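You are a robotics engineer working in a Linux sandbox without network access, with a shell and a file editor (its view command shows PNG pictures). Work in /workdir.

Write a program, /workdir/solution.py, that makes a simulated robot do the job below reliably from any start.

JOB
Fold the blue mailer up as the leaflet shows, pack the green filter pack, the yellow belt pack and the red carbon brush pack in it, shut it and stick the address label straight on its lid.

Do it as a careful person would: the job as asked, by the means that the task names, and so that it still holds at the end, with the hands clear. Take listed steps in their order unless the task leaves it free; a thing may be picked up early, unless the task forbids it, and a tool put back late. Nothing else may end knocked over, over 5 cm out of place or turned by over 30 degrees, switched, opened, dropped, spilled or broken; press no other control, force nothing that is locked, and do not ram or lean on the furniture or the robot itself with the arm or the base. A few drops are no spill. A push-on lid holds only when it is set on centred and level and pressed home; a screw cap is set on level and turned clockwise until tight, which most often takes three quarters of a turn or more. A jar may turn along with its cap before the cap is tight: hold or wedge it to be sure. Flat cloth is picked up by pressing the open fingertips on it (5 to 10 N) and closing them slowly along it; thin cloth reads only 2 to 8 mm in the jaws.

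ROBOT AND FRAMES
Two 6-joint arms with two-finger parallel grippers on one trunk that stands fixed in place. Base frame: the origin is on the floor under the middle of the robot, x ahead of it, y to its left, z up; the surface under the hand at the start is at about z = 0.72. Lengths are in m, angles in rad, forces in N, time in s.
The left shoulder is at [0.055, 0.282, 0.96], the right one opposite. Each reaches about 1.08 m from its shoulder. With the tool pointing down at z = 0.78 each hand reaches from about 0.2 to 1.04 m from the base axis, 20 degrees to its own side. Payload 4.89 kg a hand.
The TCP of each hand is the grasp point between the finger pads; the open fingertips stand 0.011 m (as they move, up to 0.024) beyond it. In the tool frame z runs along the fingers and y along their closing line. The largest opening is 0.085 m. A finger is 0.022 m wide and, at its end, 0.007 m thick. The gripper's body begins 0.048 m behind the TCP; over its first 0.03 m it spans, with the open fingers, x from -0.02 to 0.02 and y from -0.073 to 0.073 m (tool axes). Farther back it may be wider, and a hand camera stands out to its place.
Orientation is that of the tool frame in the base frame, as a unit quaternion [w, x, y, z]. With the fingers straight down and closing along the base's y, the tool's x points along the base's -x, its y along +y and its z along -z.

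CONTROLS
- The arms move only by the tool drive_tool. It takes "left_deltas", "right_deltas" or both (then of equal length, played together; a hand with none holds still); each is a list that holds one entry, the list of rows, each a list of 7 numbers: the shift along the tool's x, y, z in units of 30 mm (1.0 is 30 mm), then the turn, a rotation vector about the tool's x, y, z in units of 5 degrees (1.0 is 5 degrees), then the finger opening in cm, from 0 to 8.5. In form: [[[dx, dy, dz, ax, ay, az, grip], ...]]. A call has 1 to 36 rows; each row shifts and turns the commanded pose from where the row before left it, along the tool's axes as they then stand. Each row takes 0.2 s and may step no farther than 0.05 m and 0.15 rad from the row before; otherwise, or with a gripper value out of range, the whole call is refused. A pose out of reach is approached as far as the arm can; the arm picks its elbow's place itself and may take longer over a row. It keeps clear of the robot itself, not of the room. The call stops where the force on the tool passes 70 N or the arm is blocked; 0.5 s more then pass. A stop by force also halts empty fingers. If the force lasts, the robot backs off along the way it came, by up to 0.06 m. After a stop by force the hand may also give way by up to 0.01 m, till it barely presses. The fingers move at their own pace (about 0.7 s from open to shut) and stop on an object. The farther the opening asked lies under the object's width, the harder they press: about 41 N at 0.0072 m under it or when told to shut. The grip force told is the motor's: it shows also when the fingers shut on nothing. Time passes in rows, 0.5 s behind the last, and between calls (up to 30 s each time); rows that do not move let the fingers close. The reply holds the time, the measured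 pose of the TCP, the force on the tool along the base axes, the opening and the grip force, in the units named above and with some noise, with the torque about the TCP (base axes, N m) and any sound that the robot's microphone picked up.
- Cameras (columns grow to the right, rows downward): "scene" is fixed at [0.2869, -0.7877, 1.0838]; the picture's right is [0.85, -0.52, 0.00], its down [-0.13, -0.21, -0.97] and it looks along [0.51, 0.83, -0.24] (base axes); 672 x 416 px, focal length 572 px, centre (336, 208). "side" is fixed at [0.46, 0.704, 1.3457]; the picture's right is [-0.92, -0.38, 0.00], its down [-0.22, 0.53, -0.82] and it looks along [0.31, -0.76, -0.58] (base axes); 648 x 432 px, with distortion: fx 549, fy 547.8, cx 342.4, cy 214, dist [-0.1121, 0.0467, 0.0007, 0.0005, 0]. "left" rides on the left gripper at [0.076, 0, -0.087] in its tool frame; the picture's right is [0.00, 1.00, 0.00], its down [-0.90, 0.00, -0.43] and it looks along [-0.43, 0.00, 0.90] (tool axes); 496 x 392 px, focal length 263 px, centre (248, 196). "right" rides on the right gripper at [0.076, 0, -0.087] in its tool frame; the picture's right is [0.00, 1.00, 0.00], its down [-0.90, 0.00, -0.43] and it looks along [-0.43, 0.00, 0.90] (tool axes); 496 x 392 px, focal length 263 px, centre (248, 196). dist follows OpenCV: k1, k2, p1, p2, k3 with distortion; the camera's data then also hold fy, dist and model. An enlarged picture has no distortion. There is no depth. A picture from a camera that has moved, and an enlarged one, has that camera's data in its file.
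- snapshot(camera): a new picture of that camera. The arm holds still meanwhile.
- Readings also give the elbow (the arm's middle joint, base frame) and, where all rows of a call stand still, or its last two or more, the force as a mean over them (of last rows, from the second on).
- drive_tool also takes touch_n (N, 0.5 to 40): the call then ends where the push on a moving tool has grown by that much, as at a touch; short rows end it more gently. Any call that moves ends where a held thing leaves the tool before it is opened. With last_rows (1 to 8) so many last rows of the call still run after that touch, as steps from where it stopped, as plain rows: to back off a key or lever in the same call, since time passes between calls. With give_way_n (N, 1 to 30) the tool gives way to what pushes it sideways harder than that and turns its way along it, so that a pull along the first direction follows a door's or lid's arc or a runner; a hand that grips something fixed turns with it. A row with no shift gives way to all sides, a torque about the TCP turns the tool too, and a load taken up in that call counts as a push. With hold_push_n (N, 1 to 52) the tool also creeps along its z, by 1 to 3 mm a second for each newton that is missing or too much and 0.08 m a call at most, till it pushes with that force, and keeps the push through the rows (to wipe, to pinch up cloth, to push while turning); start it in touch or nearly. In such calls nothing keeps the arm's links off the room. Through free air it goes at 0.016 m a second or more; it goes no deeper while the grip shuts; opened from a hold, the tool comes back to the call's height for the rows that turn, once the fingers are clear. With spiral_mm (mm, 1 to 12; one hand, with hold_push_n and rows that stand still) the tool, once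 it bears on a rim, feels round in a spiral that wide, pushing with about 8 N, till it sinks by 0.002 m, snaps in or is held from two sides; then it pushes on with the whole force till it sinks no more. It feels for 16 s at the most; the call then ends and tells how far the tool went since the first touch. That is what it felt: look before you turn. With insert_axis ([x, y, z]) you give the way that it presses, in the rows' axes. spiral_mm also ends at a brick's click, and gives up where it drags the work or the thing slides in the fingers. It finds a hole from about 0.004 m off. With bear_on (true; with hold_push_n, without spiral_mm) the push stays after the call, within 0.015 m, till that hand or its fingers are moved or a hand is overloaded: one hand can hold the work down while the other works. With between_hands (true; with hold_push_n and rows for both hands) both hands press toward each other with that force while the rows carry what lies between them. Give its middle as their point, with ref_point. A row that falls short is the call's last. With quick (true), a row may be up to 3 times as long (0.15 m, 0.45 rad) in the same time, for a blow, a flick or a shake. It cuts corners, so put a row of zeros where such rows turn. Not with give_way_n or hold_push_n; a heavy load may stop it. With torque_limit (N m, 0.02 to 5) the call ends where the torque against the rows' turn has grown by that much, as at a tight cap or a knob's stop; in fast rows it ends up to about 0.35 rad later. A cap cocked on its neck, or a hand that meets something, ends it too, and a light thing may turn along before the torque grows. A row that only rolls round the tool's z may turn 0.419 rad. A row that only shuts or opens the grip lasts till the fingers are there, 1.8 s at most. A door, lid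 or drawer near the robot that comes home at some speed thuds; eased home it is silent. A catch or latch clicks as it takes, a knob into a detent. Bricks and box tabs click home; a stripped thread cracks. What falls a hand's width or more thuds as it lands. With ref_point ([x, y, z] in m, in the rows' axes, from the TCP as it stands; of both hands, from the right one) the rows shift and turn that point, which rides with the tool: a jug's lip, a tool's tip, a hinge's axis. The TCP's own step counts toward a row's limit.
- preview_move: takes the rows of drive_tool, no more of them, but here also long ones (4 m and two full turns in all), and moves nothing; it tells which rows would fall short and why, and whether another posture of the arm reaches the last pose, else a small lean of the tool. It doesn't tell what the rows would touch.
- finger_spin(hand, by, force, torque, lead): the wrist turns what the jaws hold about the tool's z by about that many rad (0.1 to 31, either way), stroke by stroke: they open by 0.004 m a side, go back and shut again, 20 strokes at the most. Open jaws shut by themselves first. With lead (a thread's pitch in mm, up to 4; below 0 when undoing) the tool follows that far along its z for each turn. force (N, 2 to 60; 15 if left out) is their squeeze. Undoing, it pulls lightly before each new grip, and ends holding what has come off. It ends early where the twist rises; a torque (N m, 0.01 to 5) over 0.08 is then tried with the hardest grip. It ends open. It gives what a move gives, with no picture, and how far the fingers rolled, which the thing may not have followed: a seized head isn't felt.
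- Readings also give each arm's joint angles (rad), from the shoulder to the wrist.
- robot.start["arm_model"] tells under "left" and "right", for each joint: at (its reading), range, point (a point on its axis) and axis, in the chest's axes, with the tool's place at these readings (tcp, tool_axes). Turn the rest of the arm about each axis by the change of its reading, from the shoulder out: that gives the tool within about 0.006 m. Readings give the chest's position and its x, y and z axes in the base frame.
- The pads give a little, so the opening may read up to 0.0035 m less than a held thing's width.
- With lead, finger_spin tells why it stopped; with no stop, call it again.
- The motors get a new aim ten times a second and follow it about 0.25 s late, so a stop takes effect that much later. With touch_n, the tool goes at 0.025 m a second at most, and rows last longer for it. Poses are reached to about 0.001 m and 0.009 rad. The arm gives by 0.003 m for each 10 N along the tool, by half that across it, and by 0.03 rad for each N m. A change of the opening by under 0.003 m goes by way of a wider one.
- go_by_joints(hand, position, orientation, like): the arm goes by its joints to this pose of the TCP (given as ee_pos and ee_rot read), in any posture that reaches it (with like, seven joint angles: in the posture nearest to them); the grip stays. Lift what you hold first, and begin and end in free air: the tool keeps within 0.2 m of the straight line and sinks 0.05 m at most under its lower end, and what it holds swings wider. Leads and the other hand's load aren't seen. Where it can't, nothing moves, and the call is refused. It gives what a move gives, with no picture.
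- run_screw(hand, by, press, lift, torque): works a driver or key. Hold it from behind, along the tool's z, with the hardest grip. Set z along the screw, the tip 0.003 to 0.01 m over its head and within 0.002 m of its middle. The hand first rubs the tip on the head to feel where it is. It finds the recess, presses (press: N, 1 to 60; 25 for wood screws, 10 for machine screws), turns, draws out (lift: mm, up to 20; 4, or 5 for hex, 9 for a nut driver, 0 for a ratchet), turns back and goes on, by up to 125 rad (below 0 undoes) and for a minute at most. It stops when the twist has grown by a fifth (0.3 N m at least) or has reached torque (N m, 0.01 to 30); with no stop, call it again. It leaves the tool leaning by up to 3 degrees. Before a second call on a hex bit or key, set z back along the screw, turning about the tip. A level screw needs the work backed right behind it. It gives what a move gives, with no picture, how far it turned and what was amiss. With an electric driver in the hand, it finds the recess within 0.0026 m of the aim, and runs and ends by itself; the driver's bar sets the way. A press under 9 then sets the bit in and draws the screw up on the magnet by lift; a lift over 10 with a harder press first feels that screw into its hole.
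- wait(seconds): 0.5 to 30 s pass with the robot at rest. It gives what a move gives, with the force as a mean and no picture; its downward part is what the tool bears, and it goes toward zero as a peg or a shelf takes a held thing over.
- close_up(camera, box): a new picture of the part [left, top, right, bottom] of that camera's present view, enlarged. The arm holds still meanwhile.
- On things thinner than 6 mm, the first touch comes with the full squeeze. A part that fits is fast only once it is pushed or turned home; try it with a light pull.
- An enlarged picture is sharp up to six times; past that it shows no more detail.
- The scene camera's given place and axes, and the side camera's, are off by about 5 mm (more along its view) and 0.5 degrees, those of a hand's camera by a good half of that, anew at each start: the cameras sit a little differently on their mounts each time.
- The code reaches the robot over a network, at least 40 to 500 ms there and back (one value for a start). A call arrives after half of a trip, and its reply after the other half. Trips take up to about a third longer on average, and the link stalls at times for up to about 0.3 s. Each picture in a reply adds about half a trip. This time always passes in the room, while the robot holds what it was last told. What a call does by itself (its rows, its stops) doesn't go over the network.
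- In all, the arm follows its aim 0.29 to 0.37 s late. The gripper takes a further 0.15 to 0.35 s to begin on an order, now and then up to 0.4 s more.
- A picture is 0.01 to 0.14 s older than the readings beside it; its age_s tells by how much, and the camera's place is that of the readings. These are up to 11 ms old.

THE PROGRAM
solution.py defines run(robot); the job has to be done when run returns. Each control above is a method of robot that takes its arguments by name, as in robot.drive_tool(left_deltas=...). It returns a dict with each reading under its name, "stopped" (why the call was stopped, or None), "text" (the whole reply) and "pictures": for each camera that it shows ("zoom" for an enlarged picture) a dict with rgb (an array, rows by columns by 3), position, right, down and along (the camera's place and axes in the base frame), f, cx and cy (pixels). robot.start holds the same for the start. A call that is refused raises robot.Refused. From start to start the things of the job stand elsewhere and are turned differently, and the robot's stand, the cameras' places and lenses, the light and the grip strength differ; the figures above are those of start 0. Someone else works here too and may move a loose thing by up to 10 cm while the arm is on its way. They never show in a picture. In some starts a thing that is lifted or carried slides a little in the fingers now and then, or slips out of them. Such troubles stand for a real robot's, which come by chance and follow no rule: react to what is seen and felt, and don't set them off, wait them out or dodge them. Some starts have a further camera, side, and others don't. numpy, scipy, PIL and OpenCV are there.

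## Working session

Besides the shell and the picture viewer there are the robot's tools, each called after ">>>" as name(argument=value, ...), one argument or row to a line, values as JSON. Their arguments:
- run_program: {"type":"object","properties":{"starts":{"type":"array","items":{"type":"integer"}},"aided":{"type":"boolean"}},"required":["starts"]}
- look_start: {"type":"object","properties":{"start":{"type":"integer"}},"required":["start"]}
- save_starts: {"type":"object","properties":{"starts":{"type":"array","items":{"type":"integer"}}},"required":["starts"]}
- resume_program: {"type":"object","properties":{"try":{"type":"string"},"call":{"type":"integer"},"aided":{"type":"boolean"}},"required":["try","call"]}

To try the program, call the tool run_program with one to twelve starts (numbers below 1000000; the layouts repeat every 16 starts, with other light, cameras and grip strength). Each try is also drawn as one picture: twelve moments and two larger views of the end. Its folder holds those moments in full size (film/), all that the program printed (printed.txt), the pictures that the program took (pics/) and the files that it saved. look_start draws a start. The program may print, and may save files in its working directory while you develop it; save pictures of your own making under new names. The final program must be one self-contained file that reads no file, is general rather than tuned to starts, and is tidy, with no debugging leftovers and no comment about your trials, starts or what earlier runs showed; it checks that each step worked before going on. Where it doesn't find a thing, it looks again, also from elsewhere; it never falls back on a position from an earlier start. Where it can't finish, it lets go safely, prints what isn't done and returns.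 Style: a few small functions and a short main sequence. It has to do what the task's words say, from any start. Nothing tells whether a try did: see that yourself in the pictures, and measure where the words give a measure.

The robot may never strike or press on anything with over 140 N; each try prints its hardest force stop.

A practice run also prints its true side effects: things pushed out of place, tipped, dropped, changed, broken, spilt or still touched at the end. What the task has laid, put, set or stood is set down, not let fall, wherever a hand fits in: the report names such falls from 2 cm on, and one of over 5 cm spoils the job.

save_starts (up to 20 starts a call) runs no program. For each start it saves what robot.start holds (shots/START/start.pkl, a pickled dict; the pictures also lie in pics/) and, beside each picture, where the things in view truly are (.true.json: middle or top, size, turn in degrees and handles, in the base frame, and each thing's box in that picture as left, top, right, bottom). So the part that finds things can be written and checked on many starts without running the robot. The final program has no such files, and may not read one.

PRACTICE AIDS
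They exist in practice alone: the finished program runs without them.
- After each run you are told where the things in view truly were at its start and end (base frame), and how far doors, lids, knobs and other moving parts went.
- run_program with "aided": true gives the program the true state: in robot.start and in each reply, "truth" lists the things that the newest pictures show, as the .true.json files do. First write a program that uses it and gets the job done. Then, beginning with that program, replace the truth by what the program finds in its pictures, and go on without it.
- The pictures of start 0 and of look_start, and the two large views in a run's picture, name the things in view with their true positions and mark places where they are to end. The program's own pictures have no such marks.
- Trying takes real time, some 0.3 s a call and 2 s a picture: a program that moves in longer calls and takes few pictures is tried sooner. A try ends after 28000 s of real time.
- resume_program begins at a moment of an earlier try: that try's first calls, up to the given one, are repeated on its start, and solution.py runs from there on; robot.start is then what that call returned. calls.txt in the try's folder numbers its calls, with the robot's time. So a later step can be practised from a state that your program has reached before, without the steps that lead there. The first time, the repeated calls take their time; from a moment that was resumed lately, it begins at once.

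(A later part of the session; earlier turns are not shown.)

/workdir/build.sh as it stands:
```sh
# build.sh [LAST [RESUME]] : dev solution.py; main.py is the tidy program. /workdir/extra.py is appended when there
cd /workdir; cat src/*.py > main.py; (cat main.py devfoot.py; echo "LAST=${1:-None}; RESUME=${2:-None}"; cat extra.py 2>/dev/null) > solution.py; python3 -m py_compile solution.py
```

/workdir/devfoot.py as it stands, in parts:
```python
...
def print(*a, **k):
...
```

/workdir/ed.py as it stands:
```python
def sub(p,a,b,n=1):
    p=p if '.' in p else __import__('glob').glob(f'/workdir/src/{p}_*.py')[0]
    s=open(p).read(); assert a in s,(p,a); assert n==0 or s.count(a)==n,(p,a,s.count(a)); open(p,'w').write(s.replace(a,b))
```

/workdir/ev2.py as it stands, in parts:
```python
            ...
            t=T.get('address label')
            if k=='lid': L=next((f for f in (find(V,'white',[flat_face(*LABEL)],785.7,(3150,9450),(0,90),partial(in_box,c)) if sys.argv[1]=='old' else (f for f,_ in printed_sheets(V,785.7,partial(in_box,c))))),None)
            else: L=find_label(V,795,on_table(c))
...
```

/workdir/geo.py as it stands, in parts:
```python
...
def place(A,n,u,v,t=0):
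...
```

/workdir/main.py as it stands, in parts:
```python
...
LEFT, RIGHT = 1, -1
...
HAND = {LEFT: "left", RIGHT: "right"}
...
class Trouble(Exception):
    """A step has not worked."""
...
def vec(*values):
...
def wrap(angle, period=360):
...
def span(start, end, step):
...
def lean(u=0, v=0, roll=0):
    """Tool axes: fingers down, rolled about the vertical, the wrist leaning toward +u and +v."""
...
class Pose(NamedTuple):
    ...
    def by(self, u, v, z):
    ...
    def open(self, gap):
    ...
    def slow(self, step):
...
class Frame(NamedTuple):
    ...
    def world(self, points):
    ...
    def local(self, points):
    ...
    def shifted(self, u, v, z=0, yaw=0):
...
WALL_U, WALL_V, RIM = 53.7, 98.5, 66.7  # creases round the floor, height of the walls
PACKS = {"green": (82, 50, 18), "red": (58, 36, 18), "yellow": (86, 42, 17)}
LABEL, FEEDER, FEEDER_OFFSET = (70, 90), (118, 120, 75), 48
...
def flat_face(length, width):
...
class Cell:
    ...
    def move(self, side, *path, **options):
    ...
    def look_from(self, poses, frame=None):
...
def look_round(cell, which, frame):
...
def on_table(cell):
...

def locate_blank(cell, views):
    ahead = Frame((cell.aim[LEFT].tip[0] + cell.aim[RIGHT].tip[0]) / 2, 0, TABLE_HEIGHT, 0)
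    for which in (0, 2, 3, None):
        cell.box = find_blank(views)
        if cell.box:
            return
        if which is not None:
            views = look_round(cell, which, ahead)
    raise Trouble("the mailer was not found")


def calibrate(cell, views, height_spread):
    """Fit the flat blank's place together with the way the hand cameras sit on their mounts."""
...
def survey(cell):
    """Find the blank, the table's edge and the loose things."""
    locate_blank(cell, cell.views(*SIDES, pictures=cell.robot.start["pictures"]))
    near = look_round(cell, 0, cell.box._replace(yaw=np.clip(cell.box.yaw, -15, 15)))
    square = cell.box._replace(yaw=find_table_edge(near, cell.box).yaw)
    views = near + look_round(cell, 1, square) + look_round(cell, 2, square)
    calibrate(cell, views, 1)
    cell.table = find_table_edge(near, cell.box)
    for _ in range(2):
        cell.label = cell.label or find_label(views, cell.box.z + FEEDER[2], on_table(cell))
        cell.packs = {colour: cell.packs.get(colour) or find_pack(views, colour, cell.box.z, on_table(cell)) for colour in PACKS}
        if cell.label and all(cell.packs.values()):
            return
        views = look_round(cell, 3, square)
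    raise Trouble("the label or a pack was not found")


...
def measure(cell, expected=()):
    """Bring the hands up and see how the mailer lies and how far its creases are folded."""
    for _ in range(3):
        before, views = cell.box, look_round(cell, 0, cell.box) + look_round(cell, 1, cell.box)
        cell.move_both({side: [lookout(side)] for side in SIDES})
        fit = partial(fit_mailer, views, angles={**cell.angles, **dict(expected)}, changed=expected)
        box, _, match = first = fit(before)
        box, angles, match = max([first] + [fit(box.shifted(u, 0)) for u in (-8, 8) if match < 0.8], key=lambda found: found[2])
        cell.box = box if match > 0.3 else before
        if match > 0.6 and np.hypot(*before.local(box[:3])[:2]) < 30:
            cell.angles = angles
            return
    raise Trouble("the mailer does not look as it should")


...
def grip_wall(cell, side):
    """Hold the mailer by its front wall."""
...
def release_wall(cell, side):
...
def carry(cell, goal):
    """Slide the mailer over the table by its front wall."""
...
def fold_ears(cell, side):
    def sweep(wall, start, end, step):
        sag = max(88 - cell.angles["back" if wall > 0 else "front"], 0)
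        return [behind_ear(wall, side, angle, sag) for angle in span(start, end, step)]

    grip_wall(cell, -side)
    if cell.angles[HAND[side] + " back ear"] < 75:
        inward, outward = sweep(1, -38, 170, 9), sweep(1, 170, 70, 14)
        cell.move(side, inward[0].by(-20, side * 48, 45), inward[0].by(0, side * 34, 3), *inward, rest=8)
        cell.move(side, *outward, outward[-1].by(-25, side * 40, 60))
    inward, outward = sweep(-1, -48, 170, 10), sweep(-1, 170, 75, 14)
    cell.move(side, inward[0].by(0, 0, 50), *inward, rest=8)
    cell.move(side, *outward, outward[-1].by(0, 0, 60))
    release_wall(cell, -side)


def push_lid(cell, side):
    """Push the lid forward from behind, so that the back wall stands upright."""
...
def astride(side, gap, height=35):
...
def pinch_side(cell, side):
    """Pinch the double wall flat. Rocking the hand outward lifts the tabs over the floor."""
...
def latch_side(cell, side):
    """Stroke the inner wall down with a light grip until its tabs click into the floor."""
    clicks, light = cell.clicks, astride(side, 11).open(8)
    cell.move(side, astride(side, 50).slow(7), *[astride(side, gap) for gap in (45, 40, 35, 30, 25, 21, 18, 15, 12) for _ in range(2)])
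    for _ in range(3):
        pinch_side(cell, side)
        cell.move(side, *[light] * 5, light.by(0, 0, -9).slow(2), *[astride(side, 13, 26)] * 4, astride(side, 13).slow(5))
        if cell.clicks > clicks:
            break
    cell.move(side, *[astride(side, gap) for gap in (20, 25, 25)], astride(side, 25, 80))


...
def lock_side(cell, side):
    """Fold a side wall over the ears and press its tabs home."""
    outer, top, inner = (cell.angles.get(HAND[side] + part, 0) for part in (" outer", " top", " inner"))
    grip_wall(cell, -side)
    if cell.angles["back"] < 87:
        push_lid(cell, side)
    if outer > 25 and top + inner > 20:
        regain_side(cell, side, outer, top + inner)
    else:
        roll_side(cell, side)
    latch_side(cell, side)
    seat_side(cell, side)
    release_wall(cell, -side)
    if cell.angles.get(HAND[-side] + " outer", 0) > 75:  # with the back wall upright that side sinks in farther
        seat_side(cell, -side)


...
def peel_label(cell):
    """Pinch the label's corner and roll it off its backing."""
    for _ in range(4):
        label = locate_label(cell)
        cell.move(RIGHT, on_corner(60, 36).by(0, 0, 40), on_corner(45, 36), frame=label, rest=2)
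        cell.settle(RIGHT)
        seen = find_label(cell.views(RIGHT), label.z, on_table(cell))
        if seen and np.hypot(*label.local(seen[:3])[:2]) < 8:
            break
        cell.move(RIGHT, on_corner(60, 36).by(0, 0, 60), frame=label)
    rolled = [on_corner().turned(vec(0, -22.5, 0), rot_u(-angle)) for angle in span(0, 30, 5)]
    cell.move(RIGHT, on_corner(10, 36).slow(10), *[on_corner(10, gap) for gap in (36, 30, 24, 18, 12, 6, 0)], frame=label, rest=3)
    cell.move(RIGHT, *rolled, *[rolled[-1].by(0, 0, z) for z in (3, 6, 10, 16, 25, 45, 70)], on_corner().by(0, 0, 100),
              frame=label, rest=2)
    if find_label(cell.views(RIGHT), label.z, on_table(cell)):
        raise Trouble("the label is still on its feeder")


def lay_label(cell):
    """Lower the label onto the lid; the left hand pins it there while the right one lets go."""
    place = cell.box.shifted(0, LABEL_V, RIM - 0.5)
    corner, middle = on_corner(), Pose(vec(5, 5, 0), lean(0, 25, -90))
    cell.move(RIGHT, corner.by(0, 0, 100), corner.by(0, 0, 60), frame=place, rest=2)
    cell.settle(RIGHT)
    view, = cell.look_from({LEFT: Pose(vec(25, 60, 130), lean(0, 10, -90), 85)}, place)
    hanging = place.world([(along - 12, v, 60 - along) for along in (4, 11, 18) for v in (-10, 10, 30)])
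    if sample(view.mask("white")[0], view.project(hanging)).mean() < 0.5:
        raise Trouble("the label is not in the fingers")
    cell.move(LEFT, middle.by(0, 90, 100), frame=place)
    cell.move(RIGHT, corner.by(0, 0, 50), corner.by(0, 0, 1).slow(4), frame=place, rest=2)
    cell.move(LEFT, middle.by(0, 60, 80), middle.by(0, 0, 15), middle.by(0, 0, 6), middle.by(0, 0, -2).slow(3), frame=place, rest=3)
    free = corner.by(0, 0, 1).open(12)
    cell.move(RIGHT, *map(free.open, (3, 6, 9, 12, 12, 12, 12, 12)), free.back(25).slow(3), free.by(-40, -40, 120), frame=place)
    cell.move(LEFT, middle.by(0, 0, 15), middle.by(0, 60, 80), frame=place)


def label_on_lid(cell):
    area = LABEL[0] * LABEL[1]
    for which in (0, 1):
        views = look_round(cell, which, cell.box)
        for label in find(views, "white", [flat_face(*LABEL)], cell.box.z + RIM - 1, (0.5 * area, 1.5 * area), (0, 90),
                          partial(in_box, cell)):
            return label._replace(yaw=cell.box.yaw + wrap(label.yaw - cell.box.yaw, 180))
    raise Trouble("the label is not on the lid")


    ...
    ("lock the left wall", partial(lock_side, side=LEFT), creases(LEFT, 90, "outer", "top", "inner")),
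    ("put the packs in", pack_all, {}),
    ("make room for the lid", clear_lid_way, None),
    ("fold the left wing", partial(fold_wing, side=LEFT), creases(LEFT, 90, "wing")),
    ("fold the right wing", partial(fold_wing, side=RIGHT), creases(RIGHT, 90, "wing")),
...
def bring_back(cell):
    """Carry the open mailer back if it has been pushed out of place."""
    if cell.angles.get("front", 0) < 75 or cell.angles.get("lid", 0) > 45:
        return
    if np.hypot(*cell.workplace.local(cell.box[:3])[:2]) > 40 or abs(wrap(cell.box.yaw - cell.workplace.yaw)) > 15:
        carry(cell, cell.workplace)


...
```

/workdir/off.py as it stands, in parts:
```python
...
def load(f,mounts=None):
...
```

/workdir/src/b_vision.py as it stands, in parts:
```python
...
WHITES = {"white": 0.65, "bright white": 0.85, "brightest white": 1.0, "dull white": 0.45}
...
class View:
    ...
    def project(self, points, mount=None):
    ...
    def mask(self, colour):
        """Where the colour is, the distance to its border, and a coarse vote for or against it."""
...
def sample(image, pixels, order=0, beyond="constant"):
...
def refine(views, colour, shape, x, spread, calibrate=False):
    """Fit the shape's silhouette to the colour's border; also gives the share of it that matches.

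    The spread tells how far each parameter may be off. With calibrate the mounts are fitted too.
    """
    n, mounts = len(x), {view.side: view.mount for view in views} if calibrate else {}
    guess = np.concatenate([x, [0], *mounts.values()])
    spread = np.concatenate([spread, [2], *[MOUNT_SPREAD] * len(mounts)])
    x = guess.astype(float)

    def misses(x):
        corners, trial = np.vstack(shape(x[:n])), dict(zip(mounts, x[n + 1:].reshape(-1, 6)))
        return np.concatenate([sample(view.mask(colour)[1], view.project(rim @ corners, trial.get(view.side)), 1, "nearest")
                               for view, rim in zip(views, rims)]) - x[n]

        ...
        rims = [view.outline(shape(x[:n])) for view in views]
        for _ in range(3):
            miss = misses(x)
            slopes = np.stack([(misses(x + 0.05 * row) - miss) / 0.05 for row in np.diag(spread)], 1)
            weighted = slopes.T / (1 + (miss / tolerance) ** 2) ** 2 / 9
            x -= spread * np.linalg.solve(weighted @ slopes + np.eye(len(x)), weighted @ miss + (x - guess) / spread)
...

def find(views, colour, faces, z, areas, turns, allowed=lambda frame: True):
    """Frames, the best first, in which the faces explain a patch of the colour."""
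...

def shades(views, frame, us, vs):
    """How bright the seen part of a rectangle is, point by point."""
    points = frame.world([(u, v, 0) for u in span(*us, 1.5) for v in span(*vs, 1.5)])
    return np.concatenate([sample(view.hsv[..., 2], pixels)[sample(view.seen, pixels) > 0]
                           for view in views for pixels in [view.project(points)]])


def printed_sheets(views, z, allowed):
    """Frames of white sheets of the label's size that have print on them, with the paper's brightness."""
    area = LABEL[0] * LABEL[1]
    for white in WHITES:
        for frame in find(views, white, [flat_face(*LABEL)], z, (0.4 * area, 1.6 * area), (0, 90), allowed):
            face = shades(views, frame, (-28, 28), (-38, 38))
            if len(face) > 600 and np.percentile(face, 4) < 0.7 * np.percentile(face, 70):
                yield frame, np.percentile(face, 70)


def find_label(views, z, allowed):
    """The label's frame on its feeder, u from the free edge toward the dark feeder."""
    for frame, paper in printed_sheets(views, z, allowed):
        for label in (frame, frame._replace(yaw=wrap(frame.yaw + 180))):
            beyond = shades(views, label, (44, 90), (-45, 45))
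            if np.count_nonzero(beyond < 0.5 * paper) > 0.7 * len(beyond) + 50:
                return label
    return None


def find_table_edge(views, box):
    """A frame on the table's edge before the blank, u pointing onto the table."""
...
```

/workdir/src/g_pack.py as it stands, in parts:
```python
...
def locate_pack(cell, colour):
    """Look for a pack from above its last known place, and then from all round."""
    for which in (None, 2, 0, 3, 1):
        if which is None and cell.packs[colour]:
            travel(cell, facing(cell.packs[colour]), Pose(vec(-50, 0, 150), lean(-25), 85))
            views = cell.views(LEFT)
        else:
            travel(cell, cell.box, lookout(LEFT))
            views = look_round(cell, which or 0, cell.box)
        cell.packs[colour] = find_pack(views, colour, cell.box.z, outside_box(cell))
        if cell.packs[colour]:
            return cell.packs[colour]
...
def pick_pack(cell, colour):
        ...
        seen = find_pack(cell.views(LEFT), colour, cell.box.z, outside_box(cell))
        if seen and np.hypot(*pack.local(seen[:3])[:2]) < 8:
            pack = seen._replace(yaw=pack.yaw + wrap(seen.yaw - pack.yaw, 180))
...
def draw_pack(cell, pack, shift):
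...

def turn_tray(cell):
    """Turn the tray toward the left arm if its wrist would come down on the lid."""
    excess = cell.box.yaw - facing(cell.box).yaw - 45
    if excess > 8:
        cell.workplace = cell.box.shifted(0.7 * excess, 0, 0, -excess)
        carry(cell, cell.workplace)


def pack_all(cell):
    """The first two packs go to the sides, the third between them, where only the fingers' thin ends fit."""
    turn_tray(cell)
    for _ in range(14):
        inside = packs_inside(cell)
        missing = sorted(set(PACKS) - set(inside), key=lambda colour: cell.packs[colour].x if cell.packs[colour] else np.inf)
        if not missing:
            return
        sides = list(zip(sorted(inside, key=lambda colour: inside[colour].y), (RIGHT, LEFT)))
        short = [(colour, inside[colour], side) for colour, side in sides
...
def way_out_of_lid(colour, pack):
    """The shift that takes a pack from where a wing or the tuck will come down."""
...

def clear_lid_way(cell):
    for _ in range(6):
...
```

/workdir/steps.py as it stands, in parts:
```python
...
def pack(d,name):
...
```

View /tmp/m.png

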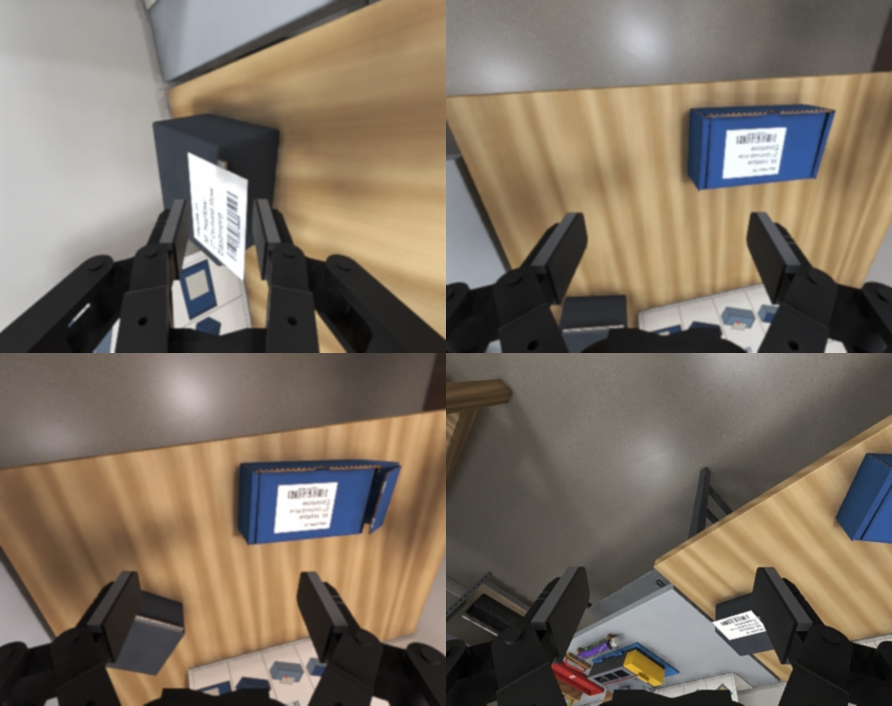

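```bash
cd /workdir && python3 - <<'E'
from ed import sub
s=open('src/b_vision.py').read()
a=s.index('def shades'); b=s.index('def find_table_edge')
s=s[:a]+'''def shades(views, frame, us, vs):
    """How bright the seen part of a rectangle is, point by point."""
    points = frame.world([(u, v, 0) for u in span(*us, 6) for v in span(*vs, 6)])
    return np.concatenate([sample(view.hsv[..., 2], pixels)[sample(view.seen, pixels) > 0]
                           for view in views for pixels in [view.project(points)]])


def white_sheets(views, z, allowed):
    """Frames of white sheets of the label's size; a pale background takes a higher threshold."""
    area = LABEL[0] * LABEL[1]
    for white in WHITES:
        yield from find(views, white, [flat_face(*LABEL)], z, (0.4 * area, 1.6 * area), (0, 90), allowed)


def find_label(views, z, allowed):
    """The label's frame on its feeder, u from the free edge toward the dark feeder."""
    for sheet in white_sheets(views, z, allowed):
        label = sheet._replace(yaw=wrap(sheet.yaw, 180))
        paper, beyond = shades(views, label, (-30, 30), (-40, 40)), shades(views, label, (44, 90), (-45, 45))
        if len(paper) > 60 and np.count_nonzero(beyond < 0.5 * np.percentile(paper, 70)) > 0.7 * len(beyond) + 8:
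            return label
    return None


'''+s[b:]
open('src/b_vision.py','w').write(s)
sub('d','''def locate_blank(''','''def near(place, distance):
    return lambda frame: np.hypot(*place.local(frame[:3])[:2]) < distance


def locate_blank(''')
sub('d','''    near = look_round(cell, 0, cell.box._replace(yaw=np.clip(cell.box.yaw, -15, 15)))
    square = cell.box._replace(yaw=find_table_edge(near, cell.box).yaw)
    views = near + look_round(cell, 1, square) + look_round(cell, 2, square)
    calibrate(cell, views, 1)
    cell.table = find_table_edge(near, cell.box)''','''    first = look_round(cell, 0, cell.box._replace(yaw=np.clip(cell.box.yaw, -15, 15)))
    square = cell.box._replace(yaw=find_table_edge(first, cell.box).yaw)
    views = first + look_round(cell, 1, square) + look_round(cell, 2, square)
    calibrate(cell, views, 1)
    cell.table = find_table_edge(first, cell.box)''')
sub('d','''np.hypot(*before.local(box[:3])[:2]) < 30:''','''near(before, 30)(box):''')
sub('g','''if seen and np.hypot(*pack.local(seen[:3])[:2]) < 8:''','''if seen and near(pack, 8)(seen):''')
sub('z','''if np.hypot(*cell.workplace.local(cell.box[:3])[:2]) > 40 or abs''','''if not near(cell.workplace, 40)(cell.box) or abs''')
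sub('i','''    for which in (None, 2, 0, 3, 1):
        if which is None and cell.label:
            views = cell.look_from({RIGHT: Pose(vec(-60, 0, 110), lean(-30), 85)}, cell.label._replace(yaw=0))
        else:
            views = look_round(cell, which or 0, cell.box)
        cell.label = find_label(views, cell.box.z + FEEDER[2], on_table(cell))
        if cell.label:
            return cell.label
''','''    for which in (None, 2, 0, 3):
        if which is None:
            views = cell.look_from({RIGHT: Pose(vec(-60, 0, 110), lean(-30), 85)}, cell.label._replace(yaw=0))
        else:
            views = look_round(cell, which, cell.box)
        seen = find_label(views, cell.box.z + FEEDER[2], near(cell.label, 150))
        if seen:
            cell.label = seen
            return seen
''')
sub('i','''        seen = find_label(cell.views(RIGHT), label.z, on_table(cell))
        if seen and np.hypot(*label.local(seen[:3])[:2]) < 8:
            break''','''        if find_label(cell.views(RIGHT), label.z, near(label, 8)):
            break''')
sub('i','''    if find_label(cell.views(RIGHT), label.z, on_table(cell)):''','''    if find_label(cell.views(RIGHT), label.z, near(label, 20)):''')
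sub('i','view.mask("white")','view.mask("dull white")')
sub('i','''    area = LABEL[0] * LABEL[1]
    for which in (0, 1):
        views = look_round(cell, which, cell.box)
        for label in find(views, "white", [flat_face(*LABEL)], cell.box.z + RIM - 1, (0.5 * area, 1.5 * area), (0, 90),
                          partial(in_box, cell)):
''','''    for which in (0, 1):
        for label in white_sheets(look_round(cell, which, cell.box), cell.box.z + RIM - 1, partial(in_box, cell)):
''')
# latch
sub('f','''    """Stroke the inner wall down with a light grip until its tabs click into the floor."""
    clicks, light = cell.clicks, astride(side, 11).open(8)
''','''    """Stroke the inner wall down, with an ever firmer grip, until its tabs click into the floor."""
    clicks = cell.clicks
''')
sub('f','''    for _ in range(3):
        pinch_side(cell, side)
        cell.move(side, *[light] * 5, light.by(0, 0, -9).slow(2), *[astride(side, 13, 26)] * 4, astride(side, 13).slow(5))
''','''    for grip in map(astride(side, 11).open, (6, 4.5, 4, 3.5, 3)):
        pinch_side(cell, side)
        cell.move(side, *[grip] * 5, grip.by(0, 0, -11).slow(2), *[astride(side, 13, 24)] * 4, astride(side, 13).slow(5))
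''')
sub('f','''    outer, top, inner = (cell.angles.get(HAND[side] + part, 0) for part in (" outer", " top", " inner"))
    grip_wall(cell, -side)''','''    outer, top, inner = (cell.angles.get(HAND[side] + part, 0) for part in (" outer", " top", " inner"))
    if outer < 75:
        cell.clicks = 0
    grip_wall(cell, -side)''')
sub('f','''    clicks = cell.clicks
''','')
sub('f','''        if cell.clicks > clicks:''','''        if cell.clicks:''')
sub('f','''    release_wall(cell, -side)
    if cell.angles.get(HAND[-side]''','''    release_wall(cell, -side)
    if not cell.clicks:
        raise Trouble("the side wall's tabs have not clicked home")
    if cell.angles.get(HAND[-side]''')
# tray
sub('g','''        cell.workplace = cell.box.shifted(0.7 * excess, 0, 0, -excess)
        carry(cell, cell.workplace)''','''        carry(cell, cell.box.shifted(0.7 * excess, 0, 0, -excess))''')
sub('g','''    turn_tray(cell)
    for _ in range(14):''','''    for _ in range(14):''')
s=open('src/g_pack.py').read()
a=s.index('def clear_lid_way')
s=s[:a]+'''def pack_mailer(cell):
    """Put the packs in and draw them clear of the lid's way."""
    turn_tray(cell)
    for _ in range(6):
        inside = fill_tray(cell)
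        colour = max(inside, key=lambda colour: abs(way_out_of_lid(colour, inside[colour])).max())
        shift = way_out_of_lid(colour, inside[colour])
        if abs(shift).max() < 3:
            return
        draw_pack(cell, inside[colour], shift)
        measure(cell)
    raise Trouble("a pack lies in the lid's way")
'''
s=s.replace('def pack_all','def fill_tray').replace('''        if not missing:
            return
''','''        if not missing:
            return inside
''')
open('src/g_pack.py','w').write(s)
sub('z','''    ("put the packs in", pack_all, {}),
    ("make room for the lid", clear_lid_way, None),
''','''    ("put the packs in", pack_mailer, {}),
''')
E
sed -i "s/(f for f,_ in printed_sheets(V,785.7,partial(in_box,c)))/white_sheets(V,785.7,partial(in_box,c))/" ev2.py; ./build.sh
(python3 ev2.py new label 067 069 073 074 076 077 080 > /tmp/o2.txt 2>&1 & python3 ev2.py new pack 069 073 074 076 080 > /tmp/o3.txt 2>&1; wait); grep -E "MISS|BAD|FALSE|Err" /tmp/o2.txt | cut -c1-260; cut -c1-200 /tmp/o3.txt
```

```text
067_start1  s2.0/0.2 l1.1/0.1 p3.0/0.3 peel:- l3.7/-1.4 lid:MISS361 lid:MISS364 lid:BAD383(6,-1) lid:BAD391(5,-1) lid:MISS394 lid:BAD406(5,-1) lid:BAD409(8,-1) lid:MISS417 lid:MISS420
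074_start27  survey:MISS12
080_start75  s0.3/0.2 l1.5/0.3 l2.5/0.1 loc:MISS349 loc:MISS352 loc:MISS355 loc:MISS378 l2.9/0.1 loc:MISS384 loc:MISS387 loc:MISS390 loc:MISS402 l3.1/0.1 loc:MISS408 loc:MISS411 loc:MISS414
069_start18 ...
069_start21 ...
069_start22 .... pack:BAD176r(6)....................
069_start23 ........................
073_start24 ...
073_start25 ...
073_start26 ......................
073_start28 ...
074_start25 ..............................
074_start27 .... pack:BAD253r(6) pack:BAD253y(5)................
074_start40 ......................
074_start44 .........................................
076_start29 ...............................
076_start31 ..... pack:BAD181y(5)................. inside:BAD257r(5).
076_start41 .......................
076_start43 .............................
080_start48 ............................
080_start63 .................. pack:BAD237r(17). pack:BAD245r(16)....... inside:MISS276y. inside:BAD288r(6).. inside:BAD319r(7).
080_start75 .............................
080_start76 ..........................
```

```bash
cd /workdir && python3 - <<'E'
from ed import sub
sub('g','''        missing = sorted(set(PACKS) - set(inside), key''','''        cell.packed |= set(inside)
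        missing = sorted(set(PACKS) - cell.packed, key''')
sub('c','''        self.angles, self.packs = {}, {}''','''        self.angles, self.packs, self.packed = {}, {}, set()''')
sub('g','''        colour = max(inside, key=lambda colour: abs(way_out_of_lid(colour, inside[colour])).max())
        shift = way_out_of_lid(colour, inside[colour])
        if abs(shift).max() < 3:
            return
        draw_pack(cell, inside[colour], shift)''','''        shifts = [(pack, way_out_of_lid(colour, pack)) for colour, pack in inside.items()]
        astray = [(pack, shift) for pack, shift in shifts if abs(shift).max() >= 3]
        if not astray:
            return
        draw_pack(cell, *astray[0])''')
E
./build.sh; grep -B7 -A2 "not in the fingers" runs/080_start76/log.txt runs/077_start59/log.txt -h | cut -c1-170; sed -n 1,12p runs/074_start27/log.txt | cut -c1-90; cat > /tmp/t5.py <<'E'
exec(open('/workdir/off.py').read())
last=load(sorted(glob.glob(f'/workdir/runs/074_start27/snap_*.pkl'))[-1])['cell']
S=[load(f'/workdir/runs/074_start27/snap_{n:03d}.pkl',last.mounts) for n in (2,3,5,6,8,9,11,12)]; V=[d['view']() for d in S]
for name,W in (('first6',V[:6]),('last2',V[6:]),('only9',V[5:6]),('only3',V[1:2])): print(name,find_label(W,795,on_table(last)))
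sheet([(V[i].rgb*255).astype('u1') for i in (1,3,5,7)],2,0.45)
E
python3 /tmp/t5.py
```

```text
#126 t=316 lock_side>push_lid:851 R[ 50.2 -60.7 208.4] F[0.7 0.5 0.3] g0.0
#127 t=319 lock_side>push_lid:852 R[  -2.3 -191.5  250.1] F[ 0.2 -0.6  0.1] g0.0
#128 t=321 lock_side>roll_side:891 R[ -96.4 -207.1   95.8] F[-0.5  0.3 -0.5] g0.0
#129 t=324 roll_side>tilt:760 L[-53.   55.4  41.4] F[ 0.  -0.3  0.3] g2.9
#130 t=326 lock_side>roll_side:893 R[ -40.7 -207.3   15.1] F[-1.5  0.2 -0.3] g0.0
#131 t=328 roll_side>tilt:760 L[-53.   49.9  33.2] F[0.7 0.4 0.5] g2.8
#132 t=333 lock_side>roll_side:895 L[-49.1  50.1  36.6] F[ 8.7 -0.1  7.4] g8.3 R[-11.5 -88.4 112.2] F[-7.9 -4.   0.6] g0.0
   NOTE Trouble: the front wall is not in the fingers
#133 t=337 attempt>let_go:1363 R[-11.3 -90.  225.8] F[-0.7  0.5  0. ] g30.0
#134 t=341 attempt>let_go:1363 L[-52.8  55.8 148.5] F[ 0.2  1.1 -0.6] g32.6
--
#126 t=306 lock_side>push_lid:849 R[ 50.1 -60.  207.8] F[ 0.  -0.8 -0.1] g0.0
#127 t=310 lock_side>push_lid:850 R[  -1.5 -191.   249. ] F[-0.8 -0.2 -0.4] g0.0
#128 t=312 lock_side>roll_side:889 R[ -94.5 -206.6   93.5] F[ 0.   0.  -0.6] g0.0
#129 t=314 roll_side>tilt:758 L[-52.3  57.   40.7] F[ 0.2 -0.6  0.6] g2.7
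#130 t=318 lock_side>roll_side:891 R[ -39.9 -208.8   14.1] F[ 0.1 -0.5  0.4] g0.0
#131 t=320 roll_side>tilt:758 L[-51.9  49.5  33.8] F[0.4 0.1 1. ] g2.7
#132 t=324 lock_side>roll_side:893 L[-47.   49.5  38.5] F[11.7  1.3 10. ] g7.1 R[-11.6 -88.7 110.7] F[-9.9 -5.3 -0.2] g0.0
   NOTE Trouble: the front wall is not in the fingers
#133 t=329 attempt>let_go:1358 R[-11.8 -89.6 225.1] F[ 0.2 -0.4  0. ] g30.1
#134 t=332 attempt>let_go:1358 L[-50.4  57.3 146.8] F[0.8 0.2 0. ] g32.6
STEP 0 find the things (call 0)
#1 t=4 survey>look_round:538 L[-40.5 184.6 254.8] F[-0.2 -0.4  1. ] g85.0 R[ -40.8 -184.5 
#4 t=9 survey>look_round:538 L[-72.5 155.6 250.7] F[ 1.1  0.  -0.6] g85.0 R[ 107.9 -134.  
#7 t=13 survey>look_round:538 L[-78.8 257.5 269.6] F[-0.1  0.8  0.6] g85.0 R[ 196.6 -182.9
#10 t=20 survey>look_round:538 L[-237.3  242.3  300.1] F[ 0.1 -0.2 -0.8] g85.0 R[ 112.  -3
   real 25
STEP 1 slide the blank to the table's edge (call 12)
#13 t=23 slide_to_edge>drag:657 L[ -0.  136.1  52.6] F[-0.1  0.8 -0.2] g0.0 R[   1.5 -133.
#16 t=25 slide_to_edge>drag:660 L[  1.5 133.9   6.2] F[ 0.5  0.6 -0.5] g0.0 R[  -0.4 -135.
#17 t=27 slide_to_edge>drag:661 L[  2.  133.5   3.9] F[-2.5  2.9  8.9] g0.0 R[   0.1 -135.
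#18 t=31 slide_to_edge>drag:666 L[-94.7 118.5   3.7] F[ 5.5  2.9 14.6] g0.0 R[  20.8 -123.
#19 t=32 slide_to_edge>drag:670 L[  3.1 133.2  38.2] F[-0.   0.3  0.1] g0.0 R[   0.5 -134.
first6 None
last2 Frame(x=np.float64(941.7243865495373), y=np.float64(-313.5505166023654), z=np.float64(794.9864623613927), yaw=np.float64(40.881648938352384))
only9 None
only3 None
```

View /tmp/m.png

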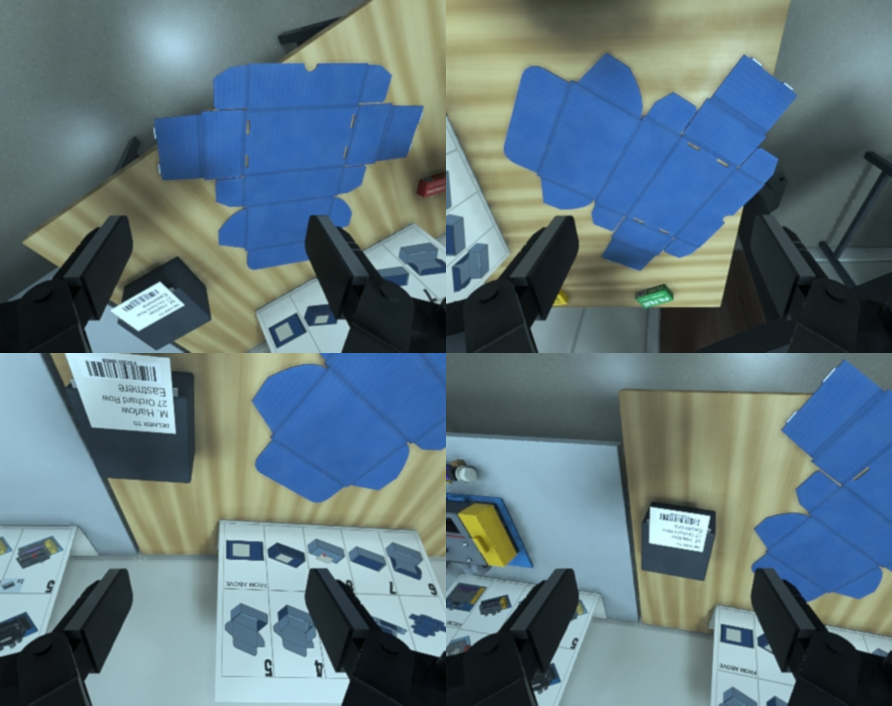

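```bash
cd /workdir && python3 - <<'E'
from ed import sub
sub('b','''WHITES = {"white": 0.65, "bright white": 0.85, "brightest white": 1.0, "dull white": 0.45}
''','''WHITES = {"white": (0.2, 0.65), "bright white": (0.28, 0.85), "brightest white": (0.2, 1.0), "dull white": (0.28, 0.45)}
''')
sub('b','''**{name: (0, 180, 0, 0.2, least) for name, least in WHITES.items()}}''','''**{name: (0, 180, 0, *limits) for name, limits in WHITES.items()}}''')
E
./build.sh; python3 /tmp/t5.py | cut -c1-120; python3 ev2.py new label 073 080 | cut -c1-150
```

```text
first6 Frame(x=np.float64(940.1486061678887), y=np.float64(-314.16484857894415), z=np.float64(795.0758392526009), yaw=np
last2 Frame(x=np.float64(941.7243865495373), y=np.float64(-313.5505166023654), z=np.float64(794.9864623613927), yaw=np.f
only9 Frame(x=np.float64(940.1507686135332), y=np.float64(-314.1913663595243), z=np.float64(794.9853097282233), yaw=np.f
only3 None
073_start24  s1.1/0.1
073_start25  s1.3/-0.0
073_start26  s1.0/0.1 l0.2/0.1 p2.8/-0.1 peel:- l1.0/0.9 l0.8/0.8
073_start28  s1.3/-0.1
080_start48  s2.0/-0.1 l0.8/0.1 p1.8/0.1 peel:- l0.7/-0.0 l1.3/-0.0
080_start63  s1.3/-0.3
080_start75  s0.3/0.2 l1.5/0.3 l2.5/0.1 loc:MISS349 loc:MISS352 loc:MISS355 loc:MISS378 l2.9/0.1 loc:MISS384 loc:MISS387 loc:MISS390 loc:MISS402 l3.1/
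080_start76  s1.4/0.3
```

>>> run_program(
  starts=[91,92,79,64],
  aided=true,
)

```text
start 91: the program ran to its end; ended at 965 s after 361 calls; force stops 0; side effects: none; picture: runs/082_start91/film.png
truly, at the start (base frame, m): blue mailer middle [0.648, -0.106, 0.721], turned -77.0 degrees; green filter pack middle [0.462, 0.15, 0.729], turned 71.0 degrees; blue mailer inside top [0.652, -0.105, 0.723], turned -77.0 degrees; yellow belt pack middle [0.644, 0.342, 0.728], turned -124.0 degrees; red carbon brush pack middle [0.686, 0.23, 0.729], turned -66.0 degrees; address label middle [0.94, -0.314, 0.795], turned -49.0 degrees; blue mailer right wall top middle [0.687, -0.267, 0.721], turned to 0.0 degrees (shut 90.0, open 0.0); blue mailer right outer wall middle [0.679, -0.233, 0.721], turned to -0.0 degrees (shut 90.0, open 0.0); blue mailer right inner wall middle [0.695, -0.3, 0.721], turned to 0.0 degrees (shut 90.0, open 0.0); blue mailer right front ear middle [0.595, -0.241, 0.721], turned to -0.0 degrees (shut 90.0, open 0.0); blue mailer right back ear middle [0.757, -0.202, 0.721], turned to 0.0 degrees (shut 90.0, open 0.0); blue mailer front wall middle [0.566, -0.126, 0.721], turned to 0.0 degrees (shut 90.0, open 0.0); blue mailer back wall middle [0.731, -0.086, 0.721], turned to -0.0 degrees (shut 90.0, open 0.0); blue mailer right lid wing middle [0.838, -0.174, 0.721], turned to 0.0 degrees (shut 90.0, open 0.0); blue mailer left inner wall middle [0.602, 0.087, 0.721], turned to 0.0 degrees (shut 90.0, open 0.0); blue mailer left wall top middle [0.61, 0.054, 0.721], turned to 0.0 degrees (shut 90.0, open 0.0)
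truly, at the end (base frame, m): blue mailer middle [0.611, -0.12, 0.721], turned -50.0 degrees; green filter pack middle [0.648, -0.157, 0.732], turned -140.0 degrees; blue mailer inside top [0.614, -0.117, 0.723], turned -50.0 degrees; yellow belt pack middle [0.579, -0.075, 0.731], turned -138.0 degrees; red carbon brush pack middle [0.612, -0.115, 0.732], turned 41.0 degrees; address label middle [0.625, -0.136, 0.784], turned -49.0 degrees; blue mailer left wall top middle [0.55, -0.047, 0.784], turned to 92.4 degrees (shut 90.0, open 0.0); blue mailer right wall top middle [0.673, -0.192, 0.785], turned to 88.2 degrees (shut 90.0, open 0.0); blue mailer left front ear middle [0.527, -0.067, 0.752], turned to 89.5 degrees (shut 90.0, open 0.0); blue mailer left outer wall middle [0.547, -0.044, 0.753], turned to 89.6 degrees (shut 90.0, open 0.0); blue mailer left lid wing middle [0.557, -0.054, 0.759], turned to 95.6 degrees (shut 90.0, open 0.0); blue mailer right front ear middle [0.65, -0.212, 0.752], turned to 89.5 degrees (shut 90.0, open 0.0); blue mailer right lid wing middle [0.667, -0.184, 0.759], turned to 94.6 degrees (shut 90.0, open 0.0); blue mailer right outer wall middle [0.675, -0.195, 0.753], turned to 89.6 degrees (shut 90.0, open 0.0); blue mailer left inner wall middle [0.552, -0.05, 0.753], turned to 86.9 degrees (shut 90.0, open 0.0); blue mailer right inner wall middle [0.67, -0.189, 0.754], turned to 91.1 degrees (shut 90.0, open 0.0)
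truly, parts that move: blue mailer right wall top turns from 90 (shut) to 0 (open) degrees: 0 at the start, -0.3 to 89.8 on the way, 88.2 at the end; blue mailer right outer wall turns from 90 (shut) to 0 (open) degrees: -0 at the start, -0 to 90.5 on the way, 89.6 at the end; blue mailer right inner wall turns from 90 (shut) to 0 (open) degrees: 0 at the start, 0 to 109 on the way, 91.1 at the end; blue mailer right front ear turns from 90 (shut) to 0 (open) degrees: -0 at the start, -36.6 to 166.4 on the way, 89.5 at the end; blue mailer right back ear turns from 90 (shut) to 0 (open) degrees: 0 at the start, -33.5 to 154.2 on the way, 89.5 at the end; blue mailer front wall turns from 90 (shut) to 0 (open) degrees: 0 at the start, 0 to 149.2 on the way, 89.1 at the end; blue mailer back wall turns from 90 (shut) to 0 (open) degrees: -0 at the start, -0 to 149.5 on the way, 91.2 at the end; blue mailer right lid wing turns from 90 (shut) to 0 (open) degrees: 0 at the start, 0 to 167.9 on the way, 94.6 at the end

start 92: the program ran to its end; ended at 832 s after 359 calls; force stops 0; side effects: none; picture: runs/082_start92/film.png
truly, at the start (base frame, m): blue mailer middle [0.576, -0.161, 0.721], turned -57.0 degrees; green filter pack middle [0.604, 0.23, 0.729], turned -31.0 degrees; blue mailer inside top [0.579, -0.158, 0.723], turned -57.0 degrees; yellow belt pack middle [0.575, 0.094, 0.728], turned 116.0 degrees; red carbon brush pack middle [0.346, 0.036, 0.729], turned 64.0 degrees; address label middle [0.873, -0.241, 0.795], turned -62.0 degrees; blue mailer right inner wall middle [0.686, -0.327, 0.721], turned to 0.0 degrees (shut 90.0, open 0.0); blue mailer right wall top middle [0.667, -0.298, 0.721], turned to 0.0 degrees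 (shut 90.0, open 0.0); leaflet middle [0.87, 0.077, 0.869], turned -44.0 degrees; blue mailer right outer wall middle [0.648, -0.269, 0.721], turned to -0.0 degrees (shut 90.0, open 0.0); blue mailer right front ear middle [0.571, -0.306, 0.721], turned to -0.0 degrees (shut 90.0, open 0.0); blue mailer left lid wing middle [0.656, 0.024, 0.721], turned to 0.0 degrees (shut 90.0, open 0.0); blue mailer right back ear middle [0.711, -0.214, 0.721], turned to 0.0 degrees (shut 90.0, open 0.0); blue mailer left back ear middle [0.581, -0.016, 0.721], turned to 0.0 degrees (shut 90.0, open 0.0); blue mailer left inner wall middle [0.467, 0.006, 0.721], turned to 0.0 degrees (shut 90.0, open 0.0); blue mailer left wall top middle [0.485, -0.023, 0.721], turned to 0.0 degrees (shut 90.0, open 0.0)
truly, at the end (base frame, m): blue mailer middle [0.559, -0.211, 0.721], turned -50.0 degrees; green filter pack middle [0.563, -0.212, 0.732], turned 40.0 degrees; blue mailer inside top [0.562, -0.208, 0.723], turned -50.0 degrees; yellow belt pack middle [0.526, -0.168, 0.731], turned -139.0 degrees; red carbon brush pack middle [0.598, -0.253, 0.732], turned -141.0 degrees; address label middle [0.573, -0.225, 0.784], turned -50.0 degrees; blue mailer right wall top middle [0.621, -0.283, 0.785], turned to 88.4 degrees (shut 90.0, open 0.0); blue mailer left wall top middle [0.498, -0.138, 0.784], turned to 90.8 degrees (shut 90.0, open 0.0); blue mailer right front ear middle [0.597, -0.303, 0.752], turned to 89.5 degrees (shut 90.0, open 0.0); blue mailer right lid wing middle [0.616, -0.276, 0.759], turned to 92.3 degrees (shut 90.0, open 0.0); blue mailer left lid wing middle [0.504, -0.144, 0.759], turned to 90.1 degrees (shut 90.0, open 0.0); blue mailer left front ear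 middle [0.474, -0.158, 0.752], turned to 89.5 degrees (shut 90.0, open 0.0); blue mailer right outer wall middle [0.623, -0.286, 0.753], turned to 89.6 degrees (shut 90.0, open 0.0); blue mailer left outer wall middle [0.495, -0.135, 0.753], turned to 89.6 degrees (shut 90.0, open 0.0); blue mailer right inner wall middle [0.618, -0.28, 0.754], turned to 90.9 degrees (shut 90.0, open 0.0); blue mailer left inner wall middle [0.5, -0.141, 0.753], turned to 88.5 degrees (shut 90.0, open 0.0)
truly, parts that move: blue mailer right inner wall turns from 90 (shut) to 0 (open) degrees: 0 at the start, 0 to 104 on the way, 90.9 at the end; blue mailer right wall top turns from 90 (shut) to 0 (open) degrees: 0 at the start, -0.3 to 89.9 on the way, 88.4 at the end; blue mailer right outer wall turns from 90 (shut) to 0 (open) degrees: -0 at the start, -0.1 to 90.4 on the way, 89.6 at the end; blue mailer right front ear turns from 90 (shut) to 0 (open) degrees: -0 at the start, -36.2 to 163.7 on the way, 89.5 at the end; blue mailer left lid wing turns from 90 (shut) to 0 (open) degrees: 0 at the start, 0 to 160.9 on the way, 90.1 at the end; blue mailer right back ear turns from 90 (shut) to 0 (open) degrees: 0 at the start, -17.5 to 159.9 on the way, 89.5 at the end; blue mailer left back ear turns from 90 (shut) to 0 (open) degrees: 0 at the start, -34.6 to 158.1 on the way, 89.5 at the end; blue mailer left inner wall turns from 90 (shut) to 0 (open) degrees: 0 at the start, -0.1 to 110 on the way, 88.5 at the end

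start 79: the program ran to its end; ended at 884 s after 377 calls; force stops 0; side effects: none; picture: runs/082_start79/film.png
truly, at the start (base frame, m): blue mailer middle [0.713, -0.056, 0.721], turned -79.0 degrees; green filter pack middle [0.773, 0.216, 0.729], turned 50.0 degrees; blue mailer inside top [0.717, -0.055, 0.723], turned -79.0 degrees; yellow belt pack middle [0.983, 0.263, 0.728], turned -132.0 degrees; red carbon brush pack middle [1.004, 0.14, 0.729], turned -107.0 degrees; address label middle [0.859, -0.393, 0.795], turned -90.0 degrees; blue mailer right front ear middle [0.654, -0.188, 0.721], turned to -0.0 degrees (shut 90.0, open 0.0); blue mailer left inner wall middle [0.675, 0.14, 0.721], turned to 0.0 degrees (shut 90.0, open 0.0); blue mailer left front ear middle [0.608, 0.045, 0.721], turned to -0.0 degrees (shut 90.0, open 0.0); blue mailer left wall top middle [0.681, 0.106, 0.721], turned to 0.0 degrees (shut 90.0, open 0.0); blue mailer right inner wall middle [0.751, -0.251, 0.721], turned to 0.0 degrees (shut 90.0, open 0.0); blue mailer right wall top middle [0.745, -0.217, 0.721], turned to 0.0 degrees (shut 90.0, open 0.0); blue mailer right outer wall middle [0.738, -0.183, 0.721], turned to -0.0 degrees (shut 90.0, open 0.0); blue mailer left outer wall middle [0.688, 0.072, 0.721], turned to -0.0 degrees (shut 90.0, open 0.0); blue mailer front wall middle [0.63, -0.072, 0.721], turned to -0.0 degrees (shut 90.0, open 0.0); blue mailer left back ear middle [0.772, 0.077, 0.721], turned to 0.0 degrees (shut 90.0, open 0.0)
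truly, at the end (base frame, m): blue mailer middle [0.704, -0.094, 0.721], turned -99.0 degrees; green filter pack middle [0.695, -0.145, 0.732], turned -11.0 degrees; blue mailer inside top [0.708, -0.095, 0.723], turned -99.0 degrees; yellow belt pack middle [0.716, -0.042, 0.731], turned 172.0 degrees; red carbon brush pack middle [0.707, -0.089, 0.732], turned 171.0 degrees; address label middle [0.701, -0.11, 0.784], turned -100.0 degrees; blue mailer left wall top middle [0.719, 0.0, 0.785], turned to 88.4 degrees (shut 90.0, open 0.0); blue mailer right wall top middle [0.688, -0.188, 0.785], turned to 87.8 degrees (shut 90.0, open 0.0); blue mailer left front ear middle [0.689, 0.005, 0.752], turned to 89.5 degrees (shut 90.0, open 0.0); blue mailer right front ear middle [0.658, -0.183, 0.752], turned to 89.5 degrees (shut 90.0, open 0.0); blue mailer left lid wing middle [0.719, -0.009, 0.759], turned to 92.3 degrees (shut 90.0, open 0.0); blue mailer left outer wall middle [0.72, 0.003, 0.753], turned to 89.6 degrees (shut 90.0, open 0.0); blue mailer right lid wing middle [0.691, -0.178, 0.759], turned to 95.3 degrees (shut 90.0, open 0.0); blue mailer right outer wall middle [0.687, -0.191, 0.753], turned to 89.6 degrees (shut 90.0, open 0.0); blue mailer left inner wall middle [0.719, -0.004, 0.754], turned to 90.9 degrees (shut 90.0, open 0.0); blue mailer right inner wall middle [0.689, -0.184, 0.754], turned to 91.5 degrees (shut 90.0, open 0.0)
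truly, parts that move: blue mailer right front ear turns from 90 (shut) to 0 (open) degrees: -0 at the start, -46.6 to 163.7 on the way, 89.5 at the end; blue mailer left inner wall turns from 90 (shut) to 0 (open) degrees: 0 at the start, -0.1 to 106.7 on the way, 90.9 at the end; blue mailer left front ear turns from 90 (shut) to 0 (open) degrees: -0 at the start, -46.6 to 164.9 on the way, 89.5 at the end; blue mailer left wall top turns from 90 (shut) to 0 (open) degrees: 0 at the start, 0 to 88.6 on the way, 88.4 at the end; blue mailer right inner wall turns from 90 (shut) to 0 (open) degrees: 0 at the start, 0 to 109.5 on the way, 91.5 at the end; blue mailer right wall top turns from 90 (shut) to 0 (open) degrees: 0 at the start, -0.4 to 89.3 on the way, 87.8 at the end; blue mailer right outer wall turns from 90 (shut) to 0 (open) degrees: -0 at the start, -0.1 to 90.4 on the way, 89.6 at the end; blue mailer left outer wall turns from 90 (shut) to 0 (open) degrees: -0 at the start, -0 to 90.4 on the way, 89.6 at the end

start 64: the program ran to its end; ended at 972 s after 383 calls; force stops 0; side effects: none; picture: runs/082_start64/film.png
truly, at the start (base frame, m): blue mailer middle [0.676, -0.041, 0.721], turned -92.0 degrees; green filter pack middle [0.752, 0.267, 0.729], turned -176.0 degrees; blue mailer inside top [0.68, -0.041, 0.723], turned -92.0 degrees; yellow belt pack middle [0.934, 0.267, 0.728], turned 32.0 degrees; red carbon brush pack middle [0.905, 0.148, 0.729], turned -23.0 degrees; address label middle [0.806, -0.305, 0.795], turned -128.0 degrees; blue mailer right front ear middle [0.587, -0.155, 0.721], turned to -0.0 degrees (shut 90.0, open 0.0); blue mailer right outer wall middle [0.67, -0.17, 0.721],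 turned to -0.0 degrees (shut 90.0, open 0.0); blue mailer right wall top middle [0.669, -0.205, 0.721], turned to 0.0 degrees (shut 90.0, open 0.0); blue mailer front wall middle [0.591, -0.037, 0.721], turned to 0.0 degrees (shut 90.0, open 0.0); blue mailer right inner wall middle [0.667, -0.239, 0.721], turned to 0.0 degrees (shut 90.0, open 0.0); blue mailer right back ear middle [0.754, -0.163, 0.721], turned to 0.0 degrees (shut 90.0, open 0.0); blue mailer back wall middle [0.761, -0.044, 0.721], turned to -0.0 degrees (shut 90.0, open 0.0); blue mailer left front ear middle [0.597, 0.081, 0.721], turned to -0.0 degrees (shut 90.0, open 0.0); blue mailer left inner wall middle [0.684, 0.158, 0.721], turned to 0.0 degrees (shut 90.0, open 0.0); blue mailer left wall top middle [0.683, 0.124, 0.721], turned to 0.0 degrees (shut 90.0, open 0.0)
truly, at the end (base frame, m): blue mailer middle [0.656, -0.018, 0.721], turned -97.0 degrees; green filter pack middle [0.651, -0.067, 0.732], turned 171.0 degrees; blue mailer inside top [0.66, -0.018, 0.723], turned -97.0 degrees; yellow belt pack middle [0.663, -0.01, 0.731], turned -8.0 degrees; red carbon brush pack middle [0.666, 0.035, 0.732], turned -7.0 degrees; address label middle [0.65, -0.036, 0.784], turned -98.0 degrees; blue mailer right wall top middle [0.644, -0.112, 0.784], turned to 92.1 degrees (shut 90.0, open 0.0); blue mailer left wall top middle [0.668, 0.076, 0.784], turned to 92.4 degrees (shut 90.0, open 0.0); blue mailer left lid wing middle [0.668, 0.068, 0.76], turned to 91.7 degrees (shut 90.0, open 0.0); blue mailer right lid wing middle [0.646, -0.103, 0.76], turned to 94.3 degrees (shut 90.0, open 0.0); blue mailer right front ear middle [0.614, -0.108, 0.752], turned to 89.5 degrees (shut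 90.0, open 0.0); blue mailer left front ear middle [0.638, 0.08, 0.752], turned to 89.5 degrees (shut 90.0, open 0.0); blue mailer right outer wall middle [0.643, -0.116, 0.753], turned to 89.6 degrees (shut 90.0, open 0.0); blue mailer left outer wall middle [0.669, 0.08, 0.753], turned to 89.6 degrees (shut 90.0, open 0.0); blue mailer right inner wall middle [0.644, -0.109, 0.753], turned to 87.2 degrees (shut 90.0, open 0.0); blue mailer left inner wall middle [0.668, 0.073, 0.753], turned to 87.0 degrees (shut 90.0, open 0.0)
truly, parts that move: blue mailer right front ear turns from 90 (shut) to 0 (open) degrees: -0 at the start, -50.3 to 165.2 on the way, 89.5 at the end; blue mailer right outer wall turns from 90 (shut) to 0 (open) degrees: -0 at the start, -0 to 90.5 on the way, 89.6 at the end; blue mailer right wall top turns from 90 (shut) to 0 (open) degrees: 0 at the start, -0.4 to 94.9 on the way, 92.1 at the end; blue mailer front wall turns from 90 (shut) to 0 (open) degrees: 0 at the start, 0 to 152.7 on the way, 89.1 at the end; blue mailer right inner wall turns from 90 (shut) to 0 (open) degrees: 0 at the start, 0 to 109.6 on the way, 87.2 at the end; blue mailer right back ear turns from 90 (shut) to 0 (open) degrees: 0 at the start, -32 to 157.5 on the way, 89.5 at the end; blue mailer back wall turns from 90 (shut) to 0 (open) degrees: -0 at the start, -0 to 149.2 on the way, 91.2 at the end; blue mailer left front ear turns from 90 (shut) to 0 (open) degrees: -0 at the start, -50.3 to 165.9 on the way, 89.5 at the end
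```

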